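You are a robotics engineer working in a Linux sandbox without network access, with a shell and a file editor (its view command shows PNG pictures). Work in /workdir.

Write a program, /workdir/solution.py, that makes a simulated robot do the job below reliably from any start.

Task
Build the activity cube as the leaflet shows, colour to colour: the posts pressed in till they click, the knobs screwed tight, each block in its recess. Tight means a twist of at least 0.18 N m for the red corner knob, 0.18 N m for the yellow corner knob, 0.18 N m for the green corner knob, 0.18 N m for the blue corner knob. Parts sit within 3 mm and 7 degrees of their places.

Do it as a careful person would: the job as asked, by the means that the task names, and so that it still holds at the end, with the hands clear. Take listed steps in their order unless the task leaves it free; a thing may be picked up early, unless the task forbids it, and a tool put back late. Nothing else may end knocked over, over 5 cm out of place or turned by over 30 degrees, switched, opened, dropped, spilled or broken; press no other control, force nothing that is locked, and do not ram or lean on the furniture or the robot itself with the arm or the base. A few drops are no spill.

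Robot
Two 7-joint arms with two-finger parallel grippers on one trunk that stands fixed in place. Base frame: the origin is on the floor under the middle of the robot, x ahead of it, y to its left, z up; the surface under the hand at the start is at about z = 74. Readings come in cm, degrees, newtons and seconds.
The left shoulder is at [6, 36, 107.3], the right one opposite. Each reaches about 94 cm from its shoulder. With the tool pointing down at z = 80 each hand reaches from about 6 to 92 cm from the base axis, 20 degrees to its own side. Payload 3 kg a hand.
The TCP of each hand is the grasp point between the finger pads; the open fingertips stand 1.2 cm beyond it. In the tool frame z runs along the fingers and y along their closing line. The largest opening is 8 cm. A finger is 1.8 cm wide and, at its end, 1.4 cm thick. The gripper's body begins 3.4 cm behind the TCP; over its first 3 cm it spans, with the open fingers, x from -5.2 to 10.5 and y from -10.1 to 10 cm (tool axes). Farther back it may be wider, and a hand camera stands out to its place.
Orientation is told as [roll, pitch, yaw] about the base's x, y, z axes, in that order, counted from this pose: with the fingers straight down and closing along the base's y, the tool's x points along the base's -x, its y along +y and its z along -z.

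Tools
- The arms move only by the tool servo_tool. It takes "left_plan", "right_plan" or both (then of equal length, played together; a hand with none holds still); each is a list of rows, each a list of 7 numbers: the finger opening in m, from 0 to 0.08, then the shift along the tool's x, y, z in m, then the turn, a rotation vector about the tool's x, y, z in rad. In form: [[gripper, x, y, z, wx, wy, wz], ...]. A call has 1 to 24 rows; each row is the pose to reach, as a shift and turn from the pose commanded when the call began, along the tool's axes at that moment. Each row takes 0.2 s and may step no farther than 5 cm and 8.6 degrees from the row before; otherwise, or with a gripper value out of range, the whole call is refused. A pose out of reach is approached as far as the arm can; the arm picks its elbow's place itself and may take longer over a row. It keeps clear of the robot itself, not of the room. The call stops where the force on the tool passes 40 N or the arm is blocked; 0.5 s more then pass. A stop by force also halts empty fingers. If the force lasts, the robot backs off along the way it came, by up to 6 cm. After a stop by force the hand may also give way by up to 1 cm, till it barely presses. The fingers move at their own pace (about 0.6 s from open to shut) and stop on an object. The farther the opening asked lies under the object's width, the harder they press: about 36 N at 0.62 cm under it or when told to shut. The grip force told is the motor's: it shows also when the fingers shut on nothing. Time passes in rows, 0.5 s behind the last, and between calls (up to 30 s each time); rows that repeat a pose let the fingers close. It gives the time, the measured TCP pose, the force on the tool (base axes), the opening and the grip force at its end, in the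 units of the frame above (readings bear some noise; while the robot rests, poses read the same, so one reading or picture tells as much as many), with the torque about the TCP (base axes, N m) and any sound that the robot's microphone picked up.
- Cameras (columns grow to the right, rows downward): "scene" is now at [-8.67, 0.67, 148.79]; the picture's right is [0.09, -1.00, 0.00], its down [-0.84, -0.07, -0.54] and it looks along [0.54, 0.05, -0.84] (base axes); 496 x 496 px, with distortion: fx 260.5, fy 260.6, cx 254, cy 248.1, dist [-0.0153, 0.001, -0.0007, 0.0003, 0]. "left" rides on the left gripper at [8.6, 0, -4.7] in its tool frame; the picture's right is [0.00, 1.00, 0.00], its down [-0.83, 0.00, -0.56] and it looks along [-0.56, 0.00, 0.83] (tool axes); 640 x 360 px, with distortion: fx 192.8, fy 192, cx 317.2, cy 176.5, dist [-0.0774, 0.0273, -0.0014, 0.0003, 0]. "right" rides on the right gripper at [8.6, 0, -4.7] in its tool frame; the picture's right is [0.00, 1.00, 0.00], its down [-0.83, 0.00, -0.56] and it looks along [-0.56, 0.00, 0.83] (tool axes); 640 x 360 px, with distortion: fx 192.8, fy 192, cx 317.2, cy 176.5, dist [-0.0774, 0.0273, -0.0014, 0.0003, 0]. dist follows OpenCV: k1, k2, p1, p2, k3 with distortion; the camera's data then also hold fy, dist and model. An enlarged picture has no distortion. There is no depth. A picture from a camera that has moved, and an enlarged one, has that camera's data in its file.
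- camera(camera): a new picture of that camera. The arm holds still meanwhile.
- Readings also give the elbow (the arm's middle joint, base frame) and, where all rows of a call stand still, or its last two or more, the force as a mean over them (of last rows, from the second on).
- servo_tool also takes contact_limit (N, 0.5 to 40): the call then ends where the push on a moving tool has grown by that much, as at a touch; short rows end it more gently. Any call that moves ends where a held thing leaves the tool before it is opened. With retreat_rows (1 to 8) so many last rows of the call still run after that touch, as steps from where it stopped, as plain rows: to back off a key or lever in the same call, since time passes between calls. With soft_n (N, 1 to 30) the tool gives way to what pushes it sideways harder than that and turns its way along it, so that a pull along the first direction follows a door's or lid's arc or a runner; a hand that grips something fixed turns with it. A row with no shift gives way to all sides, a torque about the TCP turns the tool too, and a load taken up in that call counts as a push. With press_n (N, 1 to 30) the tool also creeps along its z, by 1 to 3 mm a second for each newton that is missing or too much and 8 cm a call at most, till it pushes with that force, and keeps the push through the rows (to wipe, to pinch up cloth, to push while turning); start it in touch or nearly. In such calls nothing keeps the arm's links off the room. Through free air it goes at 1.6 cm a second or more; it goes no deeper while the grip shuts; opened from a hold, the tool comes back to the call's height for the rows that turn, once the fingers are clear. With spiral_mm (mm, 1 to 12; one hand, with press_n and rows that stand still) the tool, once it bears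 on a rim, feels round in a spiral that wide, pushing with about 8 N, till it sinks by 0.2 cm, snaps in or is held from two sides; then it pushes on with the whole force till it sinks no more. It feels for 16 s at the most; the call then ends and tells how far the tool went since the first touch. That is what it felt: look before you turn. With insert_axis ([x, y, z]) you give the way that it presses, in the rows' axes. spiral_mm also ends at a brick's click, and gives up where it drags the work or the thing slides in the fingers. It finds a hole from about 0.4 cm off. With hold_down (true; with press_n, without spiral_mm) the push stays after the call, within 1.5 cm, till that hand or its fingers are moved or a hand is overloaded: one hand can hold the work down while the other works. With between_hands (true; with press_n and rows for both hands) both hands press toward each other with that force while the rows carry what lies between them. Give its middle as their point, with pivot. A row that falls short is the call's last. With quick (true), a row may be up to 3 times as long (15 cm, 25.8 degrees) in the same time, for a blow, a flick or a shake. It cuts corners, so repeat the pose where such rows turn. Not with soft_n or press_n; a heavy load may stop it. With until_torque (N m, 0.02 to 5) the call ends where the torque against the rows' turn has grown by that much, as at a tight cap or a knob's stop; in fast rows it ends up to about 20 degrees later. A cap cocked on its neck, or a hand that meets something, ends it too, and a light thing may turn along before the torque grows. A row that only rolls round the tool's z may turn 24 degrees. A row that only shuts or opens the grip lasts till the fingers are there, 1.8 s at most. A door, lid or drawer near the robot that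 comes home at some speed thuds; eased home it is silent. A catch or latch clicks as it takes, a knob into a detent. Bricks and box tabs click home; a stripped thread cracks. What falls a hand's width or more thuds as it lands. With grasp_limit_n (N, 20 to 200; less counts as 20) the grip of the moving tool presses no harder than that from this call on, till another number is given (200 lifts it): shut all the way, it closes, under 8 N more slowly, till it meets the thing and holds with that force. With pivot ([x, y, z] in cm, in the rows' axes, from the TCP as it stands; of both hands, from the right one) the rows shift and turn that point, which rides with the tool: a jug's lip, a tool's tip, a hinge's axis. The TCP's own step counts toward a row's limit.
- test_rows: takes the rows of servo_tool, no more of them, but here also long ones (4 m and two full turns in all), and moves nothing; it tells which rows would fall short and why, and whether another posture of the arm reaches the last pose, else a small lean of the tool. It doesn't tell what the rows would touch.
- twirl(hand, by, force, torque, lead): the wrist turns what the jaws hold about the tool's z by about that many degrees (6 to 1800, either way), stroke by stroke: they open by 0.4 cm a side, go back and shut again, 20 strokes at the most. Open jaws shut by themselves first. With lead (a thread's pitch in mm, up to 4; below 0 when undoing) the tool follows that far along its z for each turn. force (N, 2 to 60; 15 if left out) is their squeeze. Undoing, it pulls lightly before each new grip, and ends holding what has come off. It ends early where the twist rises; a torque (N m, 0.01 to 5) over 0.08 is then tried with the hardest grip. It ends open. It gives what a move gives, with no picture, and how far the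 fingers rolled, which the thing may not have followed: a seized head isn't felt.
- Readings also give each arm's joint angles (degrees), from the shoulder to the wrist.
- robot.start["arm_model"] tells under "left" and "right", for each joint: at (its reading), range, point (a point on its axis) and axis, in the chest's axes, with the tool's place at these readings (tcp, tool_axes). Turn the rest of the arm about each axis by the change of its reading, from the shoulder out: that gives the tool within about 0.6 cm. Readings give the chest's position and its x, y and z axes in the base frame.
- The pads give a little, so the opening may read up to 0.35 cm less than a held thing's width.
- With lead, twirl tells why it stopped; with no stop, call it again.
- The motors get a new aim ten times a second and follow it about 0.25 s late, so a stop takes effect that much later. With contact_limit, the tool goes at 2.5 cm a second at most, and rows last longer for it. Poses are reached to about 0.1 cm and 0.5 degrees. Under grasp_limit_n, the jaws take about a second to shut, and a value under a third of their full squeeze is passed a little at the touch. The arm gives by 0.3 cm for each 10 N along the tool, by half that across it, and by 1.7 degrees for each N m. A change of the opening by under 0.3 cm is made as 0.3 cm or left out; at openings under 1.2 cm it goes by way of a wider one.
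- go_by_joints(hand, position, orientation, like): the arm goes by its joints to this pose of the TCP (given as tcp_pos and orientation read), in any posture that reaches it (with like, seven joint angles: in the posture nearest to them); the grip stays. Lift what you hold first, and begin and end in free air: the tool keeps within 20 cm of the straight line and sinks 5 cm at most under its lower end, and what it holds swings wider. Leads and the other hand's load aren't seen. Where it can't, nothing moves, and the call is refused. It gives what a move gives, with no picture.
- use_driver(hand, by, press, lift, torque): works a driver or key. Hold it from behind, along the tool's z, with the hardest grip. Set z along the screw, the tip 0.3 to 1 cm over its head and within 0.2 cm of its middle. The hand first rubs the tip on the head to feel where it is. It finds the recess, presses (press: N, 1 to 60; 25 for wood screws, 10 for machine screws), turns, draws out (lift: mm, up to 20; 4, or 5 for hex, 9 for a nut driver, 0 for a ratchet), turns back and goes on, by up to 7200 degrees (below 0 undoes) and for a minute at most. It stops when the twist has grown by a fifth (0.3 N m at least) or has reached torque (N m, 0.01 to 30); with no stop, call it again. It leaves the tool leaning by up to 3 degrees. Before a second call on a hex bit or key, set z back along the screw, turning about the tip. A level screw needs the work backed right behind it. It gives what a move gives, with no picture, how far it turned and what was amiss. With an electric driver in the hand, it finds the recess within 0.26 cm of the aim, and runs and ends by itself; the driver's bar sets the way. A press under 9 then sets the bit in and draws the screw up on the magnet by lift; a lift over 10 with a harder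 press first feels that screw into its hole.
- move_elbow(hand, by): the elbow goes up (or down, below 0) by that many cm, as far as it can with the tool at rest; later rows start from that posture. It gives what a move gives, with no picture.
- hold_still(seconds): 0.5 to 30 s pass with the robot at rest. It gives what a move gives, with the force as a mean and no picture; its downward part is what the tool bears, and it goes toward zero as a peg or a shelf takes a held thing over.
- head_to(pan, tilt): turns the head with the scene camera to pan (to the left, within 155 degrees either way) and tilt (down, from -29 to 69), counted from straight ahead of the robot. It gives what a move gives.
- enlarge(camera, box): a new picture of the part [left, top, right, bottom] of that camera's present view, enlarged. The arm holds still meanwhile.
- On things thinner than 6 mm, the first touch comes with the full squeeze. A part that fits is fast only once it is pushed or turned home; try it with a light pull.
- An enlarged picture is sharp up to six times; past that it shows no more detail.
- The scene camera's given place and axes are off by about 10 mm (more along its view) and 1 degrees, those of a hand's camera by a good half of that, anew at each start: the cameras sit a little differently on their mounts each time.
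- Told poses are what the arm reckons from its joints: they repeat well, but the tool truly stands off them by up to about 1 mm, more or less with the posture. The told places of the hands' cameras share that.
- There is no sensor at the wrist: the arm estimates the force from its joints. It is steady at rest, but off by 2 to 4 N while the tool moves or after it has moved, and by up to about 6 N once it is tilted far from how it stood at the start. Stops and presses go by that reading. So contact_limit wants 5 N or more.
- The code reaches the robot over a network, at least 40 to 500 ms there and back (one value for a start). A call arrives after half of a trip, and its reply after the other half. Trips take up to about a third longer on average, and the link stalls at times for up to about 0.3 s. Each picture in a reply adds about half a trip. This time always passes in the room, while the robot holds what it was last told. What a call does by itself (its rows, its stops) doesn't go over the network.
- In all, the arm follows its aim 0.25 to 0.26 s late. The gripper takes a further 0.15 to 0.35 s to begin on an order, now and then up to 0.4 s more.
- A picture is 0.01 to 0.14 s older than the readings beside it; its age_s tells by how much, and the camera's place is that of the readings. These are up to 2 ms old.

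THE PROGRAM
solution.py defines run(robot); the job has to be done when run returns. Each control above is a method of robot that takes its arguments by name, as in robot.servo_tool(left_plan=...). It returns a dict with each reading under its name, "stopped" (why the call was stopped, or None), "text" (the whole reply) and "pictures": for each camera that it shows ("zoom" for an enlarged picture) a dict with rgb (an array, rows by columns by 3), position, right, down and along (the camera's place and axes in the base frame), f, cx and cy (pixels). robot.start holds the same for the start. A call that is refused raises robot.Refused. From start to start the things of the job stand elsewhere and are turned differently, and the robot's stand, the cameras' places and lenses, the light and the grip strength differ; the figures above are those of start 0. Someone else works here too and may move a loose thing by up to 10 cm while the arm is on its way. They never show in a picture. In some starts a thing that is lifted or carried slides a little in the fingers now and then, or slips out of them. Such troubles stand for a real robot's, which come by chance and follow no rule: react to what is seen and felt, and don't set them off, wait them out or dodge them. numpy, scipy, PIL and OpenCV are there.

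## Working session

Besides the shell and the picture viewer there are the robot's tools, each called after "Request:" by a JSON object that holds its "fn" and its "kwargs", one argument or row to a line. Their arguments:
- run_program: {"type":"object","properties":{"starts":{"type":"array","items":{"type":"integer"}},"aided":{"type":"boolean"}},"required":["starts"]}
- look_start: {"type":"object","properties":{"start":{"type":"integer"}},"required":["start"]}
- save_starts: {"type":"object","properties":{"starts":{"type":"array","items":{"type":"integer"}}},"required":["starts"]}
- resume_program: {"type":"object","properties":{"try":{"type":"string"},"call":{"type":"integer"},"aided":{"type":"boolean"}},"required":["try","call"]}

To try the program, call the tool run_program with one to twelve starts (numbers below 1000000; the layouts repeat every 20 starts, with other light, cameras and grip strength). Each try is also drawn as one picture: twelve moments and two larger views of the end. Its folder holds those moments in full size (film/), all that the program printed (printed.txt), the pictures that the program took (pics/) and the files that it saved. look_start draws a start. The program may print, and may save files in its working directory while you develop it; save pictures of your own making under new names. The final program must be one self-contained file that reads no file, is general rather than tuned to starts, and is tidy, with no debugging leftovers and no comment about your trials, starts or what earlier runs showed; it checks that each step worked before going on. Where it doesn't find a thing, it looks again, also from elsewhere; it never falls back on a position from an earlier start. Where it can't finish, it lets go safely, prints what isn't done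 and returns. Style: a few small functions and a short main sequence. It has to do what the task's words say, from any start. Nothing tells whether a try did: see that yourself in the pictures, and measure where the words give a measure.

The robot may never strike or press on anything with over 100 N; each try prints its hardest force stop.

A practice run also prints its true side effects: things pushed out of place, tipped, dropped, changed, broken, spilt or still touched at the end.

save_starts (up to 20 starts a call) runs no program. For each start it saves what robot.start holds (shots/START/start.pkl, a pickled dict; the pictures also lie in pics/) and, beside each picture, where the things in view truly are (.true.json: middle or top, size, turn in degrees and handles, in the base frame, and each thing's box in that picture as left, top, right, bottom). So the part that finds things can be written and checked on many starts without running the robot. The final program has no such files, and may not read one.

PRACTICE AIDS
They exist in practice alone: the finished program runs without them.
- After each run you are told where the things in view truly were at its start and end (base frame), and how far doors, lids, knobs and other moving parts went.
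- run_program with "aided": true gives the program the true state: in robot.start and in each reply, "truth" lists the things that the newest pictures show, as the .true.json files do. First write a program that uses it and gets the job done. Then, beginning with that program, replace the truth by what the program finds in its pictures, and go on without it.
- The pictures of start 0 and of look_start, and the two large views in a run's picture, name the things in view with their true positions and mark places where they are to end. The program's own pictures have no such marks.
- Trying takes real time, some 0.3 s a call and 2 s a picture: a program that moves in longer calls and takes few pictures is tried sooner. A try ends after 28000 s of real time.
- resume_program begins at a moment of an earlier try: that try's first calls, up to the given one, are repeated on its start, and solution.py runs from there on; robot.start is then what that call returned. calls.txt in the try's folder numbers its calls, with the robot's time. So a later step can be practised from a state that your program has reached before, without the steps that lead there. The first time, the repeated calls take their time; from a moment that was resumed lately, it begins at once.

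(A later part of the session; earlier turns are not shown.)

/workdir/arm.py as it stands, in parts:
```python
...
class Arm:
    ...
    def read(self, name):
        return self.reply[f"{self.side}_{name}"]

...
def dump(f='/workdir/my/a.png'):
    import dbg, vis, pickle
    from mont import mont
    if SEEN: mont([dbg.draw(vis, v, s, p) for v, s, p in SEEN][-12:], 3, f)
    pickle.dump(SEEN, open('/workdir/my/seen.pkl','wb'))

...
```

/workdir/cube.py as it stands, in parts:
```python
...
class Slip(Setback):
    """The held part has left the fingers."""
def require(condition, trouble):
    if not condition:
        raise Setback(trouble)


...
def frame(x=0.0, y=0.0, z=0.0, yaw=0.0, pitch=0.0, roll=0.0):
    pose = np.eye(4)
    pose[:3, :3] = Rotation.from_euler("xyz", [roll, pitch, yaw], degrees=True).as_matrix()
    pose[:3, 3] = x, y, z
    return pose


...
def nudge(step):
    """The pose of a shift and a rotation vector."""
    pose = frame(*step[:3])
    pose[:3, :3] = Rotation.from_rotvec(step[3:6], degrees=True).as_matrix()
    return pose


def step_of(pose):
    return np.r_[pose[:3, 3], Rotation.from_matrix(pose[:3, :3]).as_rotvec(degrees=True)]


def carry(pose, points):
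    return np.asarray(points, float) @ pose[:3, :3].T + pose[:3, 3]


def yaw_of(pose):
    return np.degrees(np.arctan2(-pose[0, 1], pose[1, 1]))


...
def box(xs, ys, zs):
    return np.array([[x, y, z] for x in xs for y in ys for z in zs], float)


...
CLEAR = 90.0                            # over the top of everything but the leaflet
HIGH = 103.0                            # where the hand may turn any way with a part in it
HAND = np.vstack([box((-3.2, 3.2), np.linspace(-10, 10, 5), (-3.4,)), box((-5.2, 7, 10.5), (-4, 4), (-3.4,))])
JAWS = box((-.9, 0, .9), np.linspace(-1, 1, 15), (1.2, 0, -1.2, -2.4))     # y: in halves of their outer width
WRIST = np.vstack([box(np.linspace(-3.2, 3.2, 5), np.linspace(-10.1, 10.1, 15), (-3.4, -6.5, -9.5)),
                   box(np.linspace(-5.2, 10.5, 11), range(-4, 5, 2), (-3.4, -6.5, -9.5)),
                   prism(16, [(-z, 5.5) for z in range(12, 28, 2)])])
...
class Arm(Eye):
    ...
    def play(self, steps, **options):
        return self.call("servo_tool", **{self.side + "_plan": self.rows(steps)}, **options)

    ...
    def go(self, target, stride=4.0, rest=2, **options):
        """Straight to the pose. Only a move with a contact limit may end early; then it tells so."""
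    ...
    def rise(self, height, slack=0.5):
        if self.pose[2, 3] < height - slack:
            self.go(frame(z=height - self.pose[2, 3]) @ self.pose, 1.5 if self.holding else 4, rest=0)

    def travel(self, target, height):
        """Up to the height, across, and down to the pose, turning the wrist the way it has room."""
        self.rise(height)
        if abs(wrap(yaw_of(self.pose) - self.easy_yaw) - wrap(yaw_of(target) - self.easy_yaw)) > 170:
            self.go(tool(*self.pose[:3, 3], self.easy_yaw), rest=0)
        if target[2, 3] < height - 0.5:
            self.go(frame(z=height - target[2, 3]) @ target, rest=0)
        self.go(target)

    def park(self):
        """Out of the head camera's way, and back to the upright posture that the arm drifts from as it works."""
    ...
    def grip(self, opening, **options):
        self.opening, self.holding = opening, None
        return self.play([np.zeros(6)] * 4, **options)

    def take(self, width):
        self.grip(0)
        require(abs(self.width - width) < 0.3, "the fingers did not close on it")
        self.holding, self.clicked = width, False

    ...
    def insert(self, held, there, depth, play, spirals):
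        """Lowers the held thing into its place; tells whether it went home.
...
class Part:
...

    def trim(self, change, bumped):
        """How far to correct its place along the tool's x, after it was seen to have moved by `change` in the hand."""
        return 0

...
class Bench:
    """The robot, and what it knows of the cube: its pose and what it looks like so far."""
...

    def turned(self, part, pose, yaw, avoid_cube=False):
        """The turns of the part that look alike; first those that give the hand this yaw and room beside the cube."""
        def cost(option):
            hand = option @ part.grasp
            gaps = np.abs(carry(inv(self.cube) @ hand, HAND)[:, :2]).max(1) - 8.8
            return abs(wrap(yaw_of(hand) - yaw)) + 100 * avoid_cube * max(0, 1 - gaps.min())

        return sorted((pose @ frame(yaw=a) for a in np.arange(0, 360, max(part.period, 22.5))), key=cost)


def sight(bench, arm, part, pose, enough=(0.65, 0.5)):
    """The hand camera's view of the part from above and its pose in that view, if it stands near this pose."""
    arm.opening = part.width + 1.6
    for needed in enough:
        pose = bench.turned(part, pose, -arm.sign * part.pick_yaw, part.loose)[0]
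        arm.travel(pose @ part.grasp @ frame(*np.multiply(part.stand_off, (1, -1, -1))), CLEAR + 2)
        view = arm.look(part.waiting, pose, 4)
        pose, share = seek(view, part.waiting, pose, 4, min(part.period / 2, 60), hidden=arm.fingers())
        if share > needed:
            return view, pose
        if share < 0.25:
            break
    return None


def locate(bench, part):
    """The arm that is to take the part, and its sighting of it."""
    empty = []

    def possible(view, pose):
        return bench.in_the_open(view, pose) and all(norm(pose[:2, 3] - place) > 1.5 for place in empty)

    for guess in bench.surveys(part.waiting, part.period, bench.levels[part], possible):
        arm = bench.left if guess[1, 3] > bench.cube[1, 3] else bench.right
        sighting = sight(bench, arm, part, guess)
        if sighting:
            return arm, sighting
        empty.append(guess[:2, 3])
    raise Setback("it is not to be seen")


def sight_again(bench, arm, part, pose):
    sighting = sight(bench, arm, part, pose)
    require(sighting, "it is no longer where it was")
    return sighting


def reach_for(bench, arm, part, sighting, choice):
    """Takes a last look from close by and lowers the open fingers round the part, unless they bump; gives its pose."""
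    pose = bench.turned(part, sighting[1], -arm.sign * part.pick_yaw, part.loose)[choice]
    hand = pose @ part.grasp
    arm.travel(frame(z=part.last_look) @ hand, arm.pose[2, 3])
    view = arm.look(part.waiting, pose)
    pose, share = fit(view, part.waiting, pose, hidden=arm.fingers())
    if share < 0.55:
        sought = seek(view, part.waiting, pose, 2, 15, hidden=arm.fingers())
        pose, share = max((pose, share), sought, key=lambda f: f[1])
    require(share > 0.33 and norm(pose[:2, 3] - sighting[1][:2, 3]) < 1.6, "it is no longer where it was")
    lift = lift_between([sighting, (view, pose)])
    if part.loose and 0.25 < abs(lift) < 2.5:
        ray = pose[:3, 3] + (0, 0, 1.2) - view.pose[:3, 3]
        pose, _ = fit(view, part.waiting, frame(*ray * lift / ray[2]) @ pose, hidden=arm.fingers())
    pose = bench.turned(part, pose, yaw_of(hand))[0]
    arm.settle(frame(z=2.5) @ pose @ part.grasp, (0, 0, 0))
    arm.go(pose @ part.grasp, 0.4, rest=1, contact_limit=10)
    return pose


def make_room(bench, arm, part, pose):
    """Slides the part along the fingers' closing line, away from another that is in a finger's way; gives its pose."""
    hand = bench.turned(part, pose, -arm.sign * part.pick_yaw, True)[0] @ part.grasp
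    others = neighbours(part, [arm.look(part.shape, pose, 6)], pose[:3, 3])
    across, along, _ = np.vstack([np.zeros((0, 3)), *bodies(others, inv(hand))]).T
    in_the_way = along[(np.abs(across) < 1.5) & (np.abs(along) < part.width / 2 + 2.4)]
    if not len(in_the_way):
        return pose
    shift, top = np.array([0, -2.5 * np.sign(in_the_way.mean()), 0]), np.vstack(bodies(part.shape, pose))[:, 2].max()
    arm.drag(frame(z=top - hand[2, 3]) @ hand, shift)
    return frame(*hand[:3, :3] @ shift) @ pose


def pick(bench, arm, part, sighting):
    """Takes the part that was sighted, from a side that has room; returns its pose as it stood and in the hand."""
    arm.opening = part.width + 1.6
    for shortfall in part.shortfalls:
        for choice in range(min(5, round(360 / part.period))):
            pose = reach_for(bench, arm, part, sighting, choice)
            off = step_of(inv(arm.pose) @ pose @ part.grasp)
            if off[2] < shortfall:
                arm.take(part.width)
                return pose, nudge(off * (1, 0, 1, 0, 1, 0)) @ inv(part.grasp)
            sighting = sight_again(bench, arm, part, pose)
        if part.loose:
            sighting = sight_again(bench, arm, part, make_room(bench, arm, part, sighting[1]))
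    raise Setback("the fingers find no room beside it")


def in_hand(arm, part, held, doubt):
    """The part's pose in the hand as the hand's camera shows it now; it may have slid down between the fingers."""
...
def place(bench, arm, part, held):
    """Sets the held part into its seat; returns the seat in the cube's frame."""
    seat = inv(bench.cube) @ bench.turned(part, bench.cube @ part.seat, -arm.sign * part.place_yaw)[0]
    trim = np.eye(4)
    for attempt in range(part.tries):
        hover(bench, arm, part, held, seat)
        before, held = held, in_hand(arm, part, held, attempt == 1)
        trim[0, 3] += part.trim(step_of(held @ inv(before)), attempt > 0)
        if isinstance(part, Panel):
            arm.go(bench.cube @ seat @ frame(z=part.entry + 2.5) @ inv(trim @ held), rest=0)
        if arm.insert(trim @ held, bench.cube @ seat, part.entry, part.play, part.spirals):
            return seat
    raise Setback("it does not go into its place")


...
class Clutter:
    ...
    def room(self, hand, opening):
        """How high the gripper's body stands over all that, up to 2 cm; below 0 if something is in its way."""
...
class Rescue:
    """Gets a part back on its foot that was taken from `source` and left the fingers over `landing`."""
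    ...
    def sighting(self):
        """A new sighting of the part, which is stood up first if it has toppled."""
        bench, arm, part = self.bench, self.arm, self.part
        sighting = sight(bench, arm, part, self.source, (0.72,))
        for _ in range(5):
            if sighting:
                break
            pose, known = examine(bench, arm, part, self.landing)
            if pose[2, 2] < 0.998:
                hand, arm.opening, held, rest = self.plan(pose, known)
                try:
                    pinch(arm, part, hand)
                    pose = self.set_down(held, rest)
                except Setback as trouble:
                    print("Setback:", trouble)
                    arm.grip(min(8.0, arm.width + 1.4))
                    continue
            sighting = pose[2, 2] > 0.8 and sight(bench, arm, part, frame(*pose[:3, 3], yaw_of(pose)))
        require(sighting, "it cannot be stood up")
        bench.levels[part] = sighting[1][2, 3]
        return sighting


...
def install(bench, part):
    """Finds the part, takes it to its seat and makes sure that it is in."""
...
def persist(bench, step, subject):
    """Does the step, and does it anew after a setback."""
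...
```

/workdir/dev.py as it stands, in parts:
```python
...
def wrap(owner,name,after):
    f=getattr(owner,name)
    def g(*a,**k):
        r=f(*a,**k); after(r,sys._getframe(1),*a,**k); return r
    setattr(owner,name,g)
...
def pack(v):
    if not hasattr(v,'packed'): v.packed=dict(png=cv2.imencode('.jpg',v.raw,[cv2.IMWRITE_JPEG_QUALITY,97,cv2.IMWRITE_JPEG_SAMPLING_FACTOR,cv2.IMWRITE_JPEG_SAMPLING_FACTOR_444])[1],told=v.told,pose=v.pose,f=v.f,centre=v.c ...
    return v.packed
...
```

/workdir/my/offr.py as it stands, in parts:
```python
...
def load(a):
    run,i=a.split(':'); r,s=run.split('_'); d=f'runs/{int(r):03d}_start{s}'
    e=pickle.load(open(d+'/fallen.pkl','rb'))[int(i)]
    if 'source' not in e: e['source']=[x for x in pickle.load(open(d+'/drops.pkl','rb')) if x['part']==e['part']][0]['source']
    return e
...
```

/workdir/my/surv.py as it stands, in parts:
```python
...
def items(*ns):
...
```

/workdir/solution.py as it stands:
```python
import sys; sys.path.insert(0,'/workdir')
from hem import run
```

```bash
cd /workdir && for s in 025_start32 025_start34 025_start37 025_start38 032_start56 038_start70 039_start91; do echo $s; awk '/ fit (sight|pick|locate|reach_for|find) /{last2=last; last=$0} /fit track/{tr=$0} /no longer/{print "  before", last2; print "  cube  ", tr; n=1} n&&/ fit (sight|locate) /{n++; if(n==2){print "  after ", $0; n=0}}' runs/$s/log.txt | cut -c1-90; done
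```

```text
025_start32
  before 1620   fit locate 204 [ 40.5   32.56  74.4  -90.21] d [-0.   -0.04  0.    0.    0
  cube   1606   fit track 200 [52.03 -2.81 73.97 -0.71] d [ 0.02 -0.   -0.03  0.    0.   -
  after  1639   fit locate 207 [ 43.51  27.76  74.4  -90.11] d [-0.12  0.07  0.    0.    0
025_start34
  before 1472   fit locate 178 [  48.26   23.11   74.4  -108.64] d [ 0.65  0.05  0.    0. 
  cube   1265   fit track 164 [58.8   4.09 73.97 -0.16] d [-0.21 -0.11 -0.03  0.    0.   -
  after  1491   fit locate 181 [  55.52   26.99   74.4  -118.17] d [ 0.15 -0.02  0.    0. 
025_start37
  before 1158   fit locate 144 [ 55.09 -27.99  74.4   91.35] d [-0.62  0.23  0.    0.    0
  cube    889   fit track 130 [57.69  7.73 73.97 -0.63] d [ 0.04  0.05 -0.03  0.    0.   -
  after  1176   fit locate 147 [ 52.02 -30.65  74.4   87.58] d [0.1  0.01 0.   0.   0.   2
  before 1176   fit locate 155 [ 55.04 -27.99  74.4   90.64] d [-0.6   0.28  0.    0.    0
  cube    889   fit track 130 [57.69  7.73 73.97 -0.63] d [ 0.04  0.05 -0.03  0.    0.   -
  after  1195   fit locate 158 [ 52.03 -30.66  74.4   87.49] d [0.09 0.01 0.   0.   0.   2
  before 1705   fit locate 193 [ 50.65  37.63  74.4  120.44] d [ 0.03  0.05  0.    0.    0
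  cube   1690   fit track 189 [57.91  7.53 73.99 -0.58] d [ 0.01 -0.   -0.01  0.    0.    
  after  1725   fit locate 196 [  59.43   36.72   74.4  -120.6 ] d [ 0.03 -0.09  0.    0. 
025_start38
  before  931   fit locate 118 [ 67.23 -34.03  74.4   90.87] d [-0.02  0.01  0.    0.    0
  cube    668   fit track 111 [59.08  4.3  74.02 -0.28] d [0.15 0.16 0.02 0.   0.   0.03] 
  after   951   fit locate 122 [ 65.31 -31.73  74.4   87.89] d [-0.17  0.09  0.    0.    0
032_start56
  before 1689   fit reach_for 254 [  52.95   23.07   74.4  -109.4 ] d [0. 0. 0. 0. 0. 0.] 
  cube   1673   fit track 238 [62.14  1.29 73.94 -3.85] d [ 0.01 -0.01 -0.06  0.    0.    
  after  1704   fit locate 257 [  57.91   22.56   74.4  -102.88] d [-0.03 -0.05  0.    0. 
038_start70
  before 1641   fit reach_for 166 [  49.23   32.11   74.4  -114.07] d [ 0.  0.  0.  0.  0.
  cube   1620   fit track 150 [62.18  0.49 73.97  0.64] d [ 0.01 -0.   -0.03  0.    0.   -
  after  1659   fit sight 169 [ 57.27  29.59  74.4  120.17] d [ 0.07  0.04  0.    0.    0.
039_start91
  before 1705   fit reach_for 241 [ 54.55  29.84  74.4  -95.34] d [0. 0. 0. 0. 0. 0.] 0.0
  cube   1690   fit track 225 [59.97  4.88 73.94 -2.83] d [-0.08 -0.14 -0.06  0.    0.   -
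  after  1719   fit sight 244 [ 59.85  24.18  74.4  -86.73] d [ 0.01 -0.02  0.    0.    0.
```

```bash
cd /workdir && cat drop3.py && ls runs | sed -n '1,400p' | awk -F_ '{print $1}' | uniq -c | tail -15
```

```text
"""drop each part once, let the program recover it"""
import sys,pickle,traceback; sys.path.insert(0,'/workdir')
import numpy as np, cube as C, dev
from cube import *
def truth(b,p):
    colour,kind=p.name.split()
    for bx in ([130,130,430,430],[250,100,490,340],[20,100,260,340]):
        r=b.right.robot.enlarge(camera='scene',box=bx)
        t=[t for t in r.get('truth',[]) if colour in t['name'] and kind in t['name']]
        if t: return t[0]['centre'],t[0]['yaw'],t[0]['tilt']
OUT=[]
def watch():
    ex,pl,pa,bs=C.examine,Rescue.plan,C.pose_among,C.bare_spot
    def pose_among(p,views,known,landing):
        OUT[-1].update(views=[dev.pack(v) for v in views],known=known)
        r=pa(p,views,known,landing); OUT[-1].update(pose=r[0],share=r[1]); return r
    def examine(b,a,p,landing):
        e=dict(part=p.name,landing=landing.copy(),home=b.home,side=a.side,cube=b.cube,source=SRC[0]); OUT.append(e)
        pose,known=ex(b,a,p,landing); own=np.vstack([x for _,x in p.shape])
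        dev.log('=  examined',carry(pose,(own.min(0)+own.max(0))/2),'tilt',np.degrees(np.arccos(pose[2,2])).round(),'share',round(e['share'],2),'entry',len(OUT)-1)
        print('    seen',len(OUT)-1,'tilt',np.degrees(np.arccos(pose[2,2])).round(),round(e['share'],2))
        return pose,known
    def plan(self,pose,known):
        r=hand,op,held,rest=pl(self,pose,known); put=rest@inv(held); ask=np.degrees(np.arccos(min(1,abs((pose@inv(held))[:3,1]@hand[:3,1])))).round()
        OUT[-1].update(hand=hand,op=op,call=dev.N[0]); print('      askew',ask,'tip',rest[2,2].round(2))
        dev.log('=  plan askew',ask,'hand',hand[:3,3],'z',hand[:3,2],'x',hand[:3,0],'op',round(op,1),'hold',inv(held)[:3,3],inv(held)[:3,2],'| put',put[:3,3],'z',put[:3,2],'x',put[:3,0],'tip',rest[2,2].round(2),'call',dev.N[0])
        return r
    def bare_spot(v,near):
        r=bs(v,near); OUT[-1]['bare']=dev.pack(v),near; dev.log('=  bare',r-near); return r
    C.examine,Rescue.plan,C.pose_among,C.bare_spot=examine,plan,pose_among,bare_spot
SRC=[None]
def trial(b,p,rng,jit,tilt):
    arm,s=C.locate(b,p)
    for k in range(4):
        source,held=C.pick(b,arm,p,s); SRC[0]=source
        try:
            arm.rise(arm.pose[2,3]+rng.uniform(6,14))
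            arm.go(frame(*rng.normal(0,jit,2))@arm.pose@frame(pitch=rng.normal(0,tilt),roll=rng.normal(0,.75*tilt)))
        except Slip: print('   (slip)')
        landing=np.r_[(arm.pose@held)[:2,3],TRAY]
        arm.grip(p.width+.6); arm.play([np.zeros(6)]*5)
        t=truth(b,p); dev.log('=  dropped',p.name,t,'call',dev.N[0])
        if t is None and p.name!='blue post' or t and t[2]>2: print(p.name,t)
        STATES.append(dict(call=dev.N[0],part=p.name,bench=dev.freeze(b),side=arm.side,source=source,landing=landing.copy(),order=[q.name for q in C.PARTS]))
        n=len(OUT); s=Rescue(b,arm,p,source,landing).sighting()
        if len(OUT)>n: break
    for a in b.arms: a.park()
    u=truth(b,p); dev.log('=  after',u); print('  ->',p.name,u)
STATES=[]
def main(robot):
    watch(); b=Bench(robot)
    persist(b,b.calibrate,b.right); persist(b,b.calibrate,b.left); persist(b,b.draw_near,b.left)
    rng=np.random.default_rng(int(abs(robot.start['right_tcp_pos'][0]*1000+robot.start['left_tcp_pos'][1]*77))+SALT)
    first=FIRST[rng.integers(len(FIRST))]; print('first',first)
    try:
        for i,p in enumerate(C.PARTS[:min(8,first+3)]):
            if i>=first: trial(b,p,rng,*((.45,3) if i<4 else (.7,3)))
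            persist(b,lambda q:C.install(b,q),p)
            if i>=first: print('  installed')
    except Setback as x: print('END',p.name,str(x)[:60],truth(b,p))
    except Exception: print(traceback.format_exc()[-400:])
    finally: pickle.dump(OUT,open('fallen.pkl','wb')); pickle.dump(STATES,open('drops.pkl','wb'))
FIRST=[1,4,5,6,7]; SALT=0
def run(robot): dev.run(robot,main)
      1 031
     10 032
     12 033
      8 034
      6 035
      9 036
     12 037
     12 038
     12 039
      1 040
      1 041
      1 042
      1 043
      1 044
     10 045
```

```bash
cd /workdir && python - <<'E'
import re
s=open('cube.py').read()
def rep(a,b,n=1):
    global s
    assert s.count(a)==n,(s.count(a),a)
    s=s.replace(a,b)
rep('''HAND = np.vstack([box((-3.2, 3.2), np.linspace(-10, 10, 5), (-3.4,)), box((-5.2, 7, 10.5), (-4, 4), (-3.4,))])
''','')
rep('''        """Up to the height, across, and down to the pose, turning the wrist the way it has room."""''',
    '''        """Up to the height, across, and cautiously down to the pose, turning the wrist the way it has room."""''')
rep('''        if target[2, 3] < height - 0.5:
            self.go(frame(z=height - target[2, 3]) @ target, rest=0)
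        self.go(target)
''','''        if target[2, 3] > height - 0.5:
            self.go(target)
        else:
            self.go(frame(z=height - target[2, 3]) @ target, rest=0)
            require(not self.go(target, 1.0, contact_limit=15), "something is in the hand's way")
''')
rep('''    def turned(self, part, pose, yaw, avoid_cube=False):
        """The turns of the part that look alike; first those that give the hand this yaw and room beside the cube."""
        def cost(option):
            hand = option @ part.grasp
            gaps = np.abs(carry(inv(self.cube) @ hand, HAND)[:, :2]).max(1) - 8.8
            return abs(wrap(yaw_of(hand) - yaw)) + 100 * avoid_cube * max(0, 1 - gaps.min())

        return sorted((pose @ frame(yaw=a) for a in np.arange(0, 360, max(part.period, 22.5))), key=cost)
''','''    def ways_to(self, arm, part, pose):
        """The yaws in which the hand can take the part without meeting the cube, the handiest first."""
        def free(hand):
            x, y, z = np.abs(carry(inv(self.cube) @ hand, WRIST)).T
            return not part.loose or np.all((np.maximum(x, y) > 9.8) | (z > 15))

        hands = [option @ part.grasp for option in part.turned(pose, -arm.sign * part.pick_yaw)]
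        return [yaw_of(hand) for hand in hands if free(hand)]
''')
rep('''    def trim(self, change, bumped):
        """How far to correct''','''    def turned(self, pose, yaw):
        """Its poses that look like this one; first those in which the hand holds it at about this yaw."""
        options = [pose @ frame(yaw=turn) for turn in np.arange(0, 360, max(self.period, 22.5))]
        return sorted(options, key=lambda option: abs(wrap(yaw_of(option @ self.grasp) - yaw)))

    def trim(self, change, bumped):
        """How far to correct''')
rep('''        pose = bench.turned(part, pose, -arm.sign * part.pick_yaw, part.loose)[0]
        arm.travel(pose''','''        pose = part.turned(pose, -arm.sign * part.pick_yaw)[0]
        arm.travel(pose''')
rep('''def reach_for(bench, arm, part, sighting, choice):''','''def reach_for(arm, part, sighting, yaw):''')
rep('''    pose = bench.turned(part, sighting[1], -arm.sign * part.pick_yaw, part.loose)[choice]
''','''    pose = part.turned(sighting[1], yaw)[0]
''')
rep('''    pose = bench.turned(part, pose, yaw_of(hand))[0]
''','''    pose = part.turned(pose, yaw_of(hand))[0]
''')
rep('''def make_room(bench, arm, part, pose):''','''def make_room(arm, part, pose, yaw):''')
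rep('''    hand = bench.turned(part, pose, -arm.sign * part.pick_yaw, True)[0] @ part.grasp
''','''    hand = part.turned(pose, yaw)[0] @ part.grasp
''')
rep('''    for shortfall in part.shortfalls:
        for choice in range(min(5, round(360 / part.period))):
            pose = reach_for(bench, arm, part, sighting, choice)
            off = step_of(inv(arm.pose) @ pose @ part.grasp)
            if off[2] < shortfall:
                arm.take(part.width)
                return pose, nudge(off * (1, 0, 1, 0, 1, 0)) @ inv(part.grasp)
            sighting = sight_again(bench, arm, part, pose)
        if part.loose:
            sighting = sight_again(bench, arm, part, make_room(bench, arm, part, sighting[1]))
''','''    for shortfall in part.shortfalls:
        yaws = bench.ways_to(arm, part, sighting[1])
        for yaw in yaws[:5]:
            pose = reach_for(arm, part, sighting, yaw)
            off = step_of(inv(arm.pose) @ pose @ part.grasp)
            if off[2] < shortfall:
                with suppress(Setback):
                    arm.take(part.width)
                    return pose, nudge(off * (1, 0, 1, 0, 1, 0)) @ inv(part.grasp)
                arm.grip(part.width + 1.6)
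            sighting = sight_again(arm, part, pose)
        if part.loose and yaws:
            sighting = sight_again(arm, part, make_room(arm, part, sighting[1], yaws[0]))
''')
rep('''def sight(bench, arm, part, pose, enough''','''def sight(arm, part, pose, enough''')
rep('''def sight_again(bench, arm, part, pose):
    sighting = sight(bench, arm, part, pose)''','''def sight_again(arm, part, pose):
    sighting = sight(arm, part, pose)''')
rep('sighting = sight(bench, arm, part, guess)','sighting = sight(arm, part, guess)')
rep('''    seat = inv(bench.cube) @ bench.turned(part, bench.cube @ part.seat, -arm.sign * part.place_yaw)[0]''',
    '''    seat = inv(bench.cube) @ part.turned(bench.cube @ part.seat, -arm.sign * part.place_yaw)[0]''')
rep('''        """A new sighting of the part, which is stood up first if it has toppled."""''',
    '''        """A new sighting of the part, which is first set down elsewhere if it has toppled or stands by the cube."""''')
rep('''        sighting = sight(bench, arm, part, self.source, (0.72,))''','''        sighting = not part.loose and sight(arm, part, self.source, (0.72,))''')
rep('''            if pose[2, 2] < 0.998:''','''            if pose[2, 2] < 0.998 or not bench.ways_to(arm, part, pose):''')
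rep('''sight(bench, arm, part, frame(*pose[:3, 3], yaw_of(pose)))''','''sight(arm, part, frame(*pose[:3, 3], yaw_of(pose)))''')
open('cube.py','w').write(s)
E
grep -n "bench.turned\|sight(bench\|HAND" cube.py hem.py drop3.py dev.py; python my/unused.py cube.py; awk 'length>120' cube.py; python -c "import cube"
```

```text
unused def run
unused arg trim change
unused arg trim bumped
unused arg footing views
unused arg footing landing
unused arg fasten arm
unused arg fasten there
unused arg footing landing
unused arg fasten there
unused arg footing views
unused arg added_to model
unused arg footing landing
unused attr stand 707
unused attr stand 708
```

```bash
cd /workdir && cp cube.py my/cube_v8b.py && cat > drop4.py <<'E'
"""full build; each knob/block is dropped once on its way (aided: truth is logged)"""
import sys,pickle,traceback; sys.path.insert(0,'/workdir')
import numpy as np, cube as C, dev
from cube import *
TRUE={};OUT=[]
def true(p):
    colour,kind=p.name.split()
    words={'yellow block':'hex','green block':'tri','blue block':'square','red block':'round'}
    t=[t for n,t in TRUE.items() if (colour in n and kind in n) or words.get(p.name,'?') in n and 'recess' not in n]
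    return t and (np.round(t[0]['centre'],1).tolist(),round(t[0]['yaw']),round(t[0]['tilt']))
def main(robot):
    rng=np.random.default_rng(int(abs(robot.start['right_tcp_pos'][0]*1000+robot.start['left_tcp_pos'][1]*77))+SALT)
    class Spy:
        def __getattr__(s,n):
            v=getattr(robot,n)
            if n!='enlarge': return v
            def g(**k):
                r=v(**k)
                for t in r.get('truth',[]): TRUE[t['name']]=t
                return r
            return g
    ex,pl,pa,place=C.examine,Rescue.plan,C.pose_among,C.place; done=set()
    def pose_among(p,views,known,landing):
        OUT[-1].update(views=[dev.pack(v) for v in views],known=known,true=true(p))
        r=pa(p,views,known,landing); OUT[-1].update(pose=r[0],share=r[1]); return r
    def examine(b,a,p,landing):
        e=dict(part=p.name,landing=landing.copy(),home=b.home,side=a.side,cube=b.cube); OUT.append(e)
        try: pose,known=ex(b,a,p,landing)
        except Setback: dev.log('=  examined nothing; true',true(p),'entry',len(OUT)-1); raise
        own=np.vstack([x for _,x in p.shape])
        dev.log('=  examined',carry(pose,(own.min(0)+own.max(0))/2),'tilt',np.degrees(np.arccos(min(1,pose[2,2]))).round(),'share',round(e['share'],2),'true',true(p),'entry',len(OUT)-1)
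        return pose,known
    def plan(self,pose,known):
        r=hand,op,held,rest=pl(self,pose,known); put=rest@inv(held); ask=np.degrees(np.arccos(min(1,abs((pose@inv(held))[:3,1]@hand[:3,1])))).round()
        dev.log('=  plan askew',ask,'hand',hand[:3,3],'z',hand[:3,2],'op',round(op,1),'| put z',put[:3,2],'tip',rest[2,2].round(2),'call',dev.N[0])
        return r
    def dropping(b,arm,p,held):
        if not isinstance(p,(Knob,Block)) or p.name in done: return place(b,arm,p,held)
        done.add(p.name); top=CLEAR+p.grasp[2,3]
        if rng.random()<.55: arm.rise(min(top,arm.pose[2,3]+rng.uniform(3,18))); f=0
        else:
            arm.rise(top); f=rng.uniform(0,1); way=(b.cube@p.seat)[:2,3]-arm.pose[:2,3]; arm.go(frame(*f*way)@arm.pose)
        arm.go(arm.pose@frame(pitch=rng.normal(0,3),roll=rng.normal(0,2)))
        arm.grip(p.width+.6); arm.play([np.zeros(6)]*5)
        dev.log('=  dropped',p.name,'f %.2f'%f,arm.pose[:3,3],'cube',C.step_of(b.cube)[[0,1,5]],'call',dev.N[0])
        raise Slip('dropped')
    C.examine,Rescue.plan,C.pose_among,C.place=examine,plan,pose_among,dropping
    C.print=lambda *a: dev.log('!!',*a)
    b=Bench(Spy())
    persist(b,b.calibrate,b.right); persist(b,b.calibrate,b.left); persist(b,b.draw_near,b.left)
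    lost=[]
    try:
        for p in C.PARTS:
            try: persist(b,lambda q:C.install(b,q),p)
            except Setback as x:
                lost.append(p.name); dev.log('=  LOST',p.name,x)
                if not isinstance(p,(Knob,Block)): break
    except Exception: print(traceback.format_exc()[-400:])
    finally: pickle.dump(OUT,open('fallen.pkl','wb')); print('lost',lost)
    for a in b.arms: a.park()
SALT=0
def run(robot): dev.run(robot,main)
E
printf "import sys; sys.path.insert(0,'/workdir')\nfrom drop4 import run\n" > solution.py; python -c "import solution"; python - <<'E'
import json,glob
t=json.load(open(glob.glob('/workdir/shots/1/**/*scene*.true.json',recursive=True)[0]))
t=t if isinstance(t,list) else t.get('things',t)
print([x['name'] for x in t]); print(t[0])
E
```

```text
['cube base', 'orange sun panel', 'purple star panel', 'teal raindrop panel', 'pink heart panel', 'cube lid', 'red round block', 'blue square block', 'green triangle block', 'yellow hexagon block', 'red corner post', 'red corner knob', 'yellow corner post', 'yellow corner knob', 'green corner post', 'green corner knob']
{'name': 'cube base', 'centre': [55.0, 2.1, 75.0], 'size': [17.6, 17.6, 2.0], 'yaw': -86.0, 'tilt': 0, 'foot_top_z': [74.0, 76.0], 'box': [230, 220, 272, 256]}
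```

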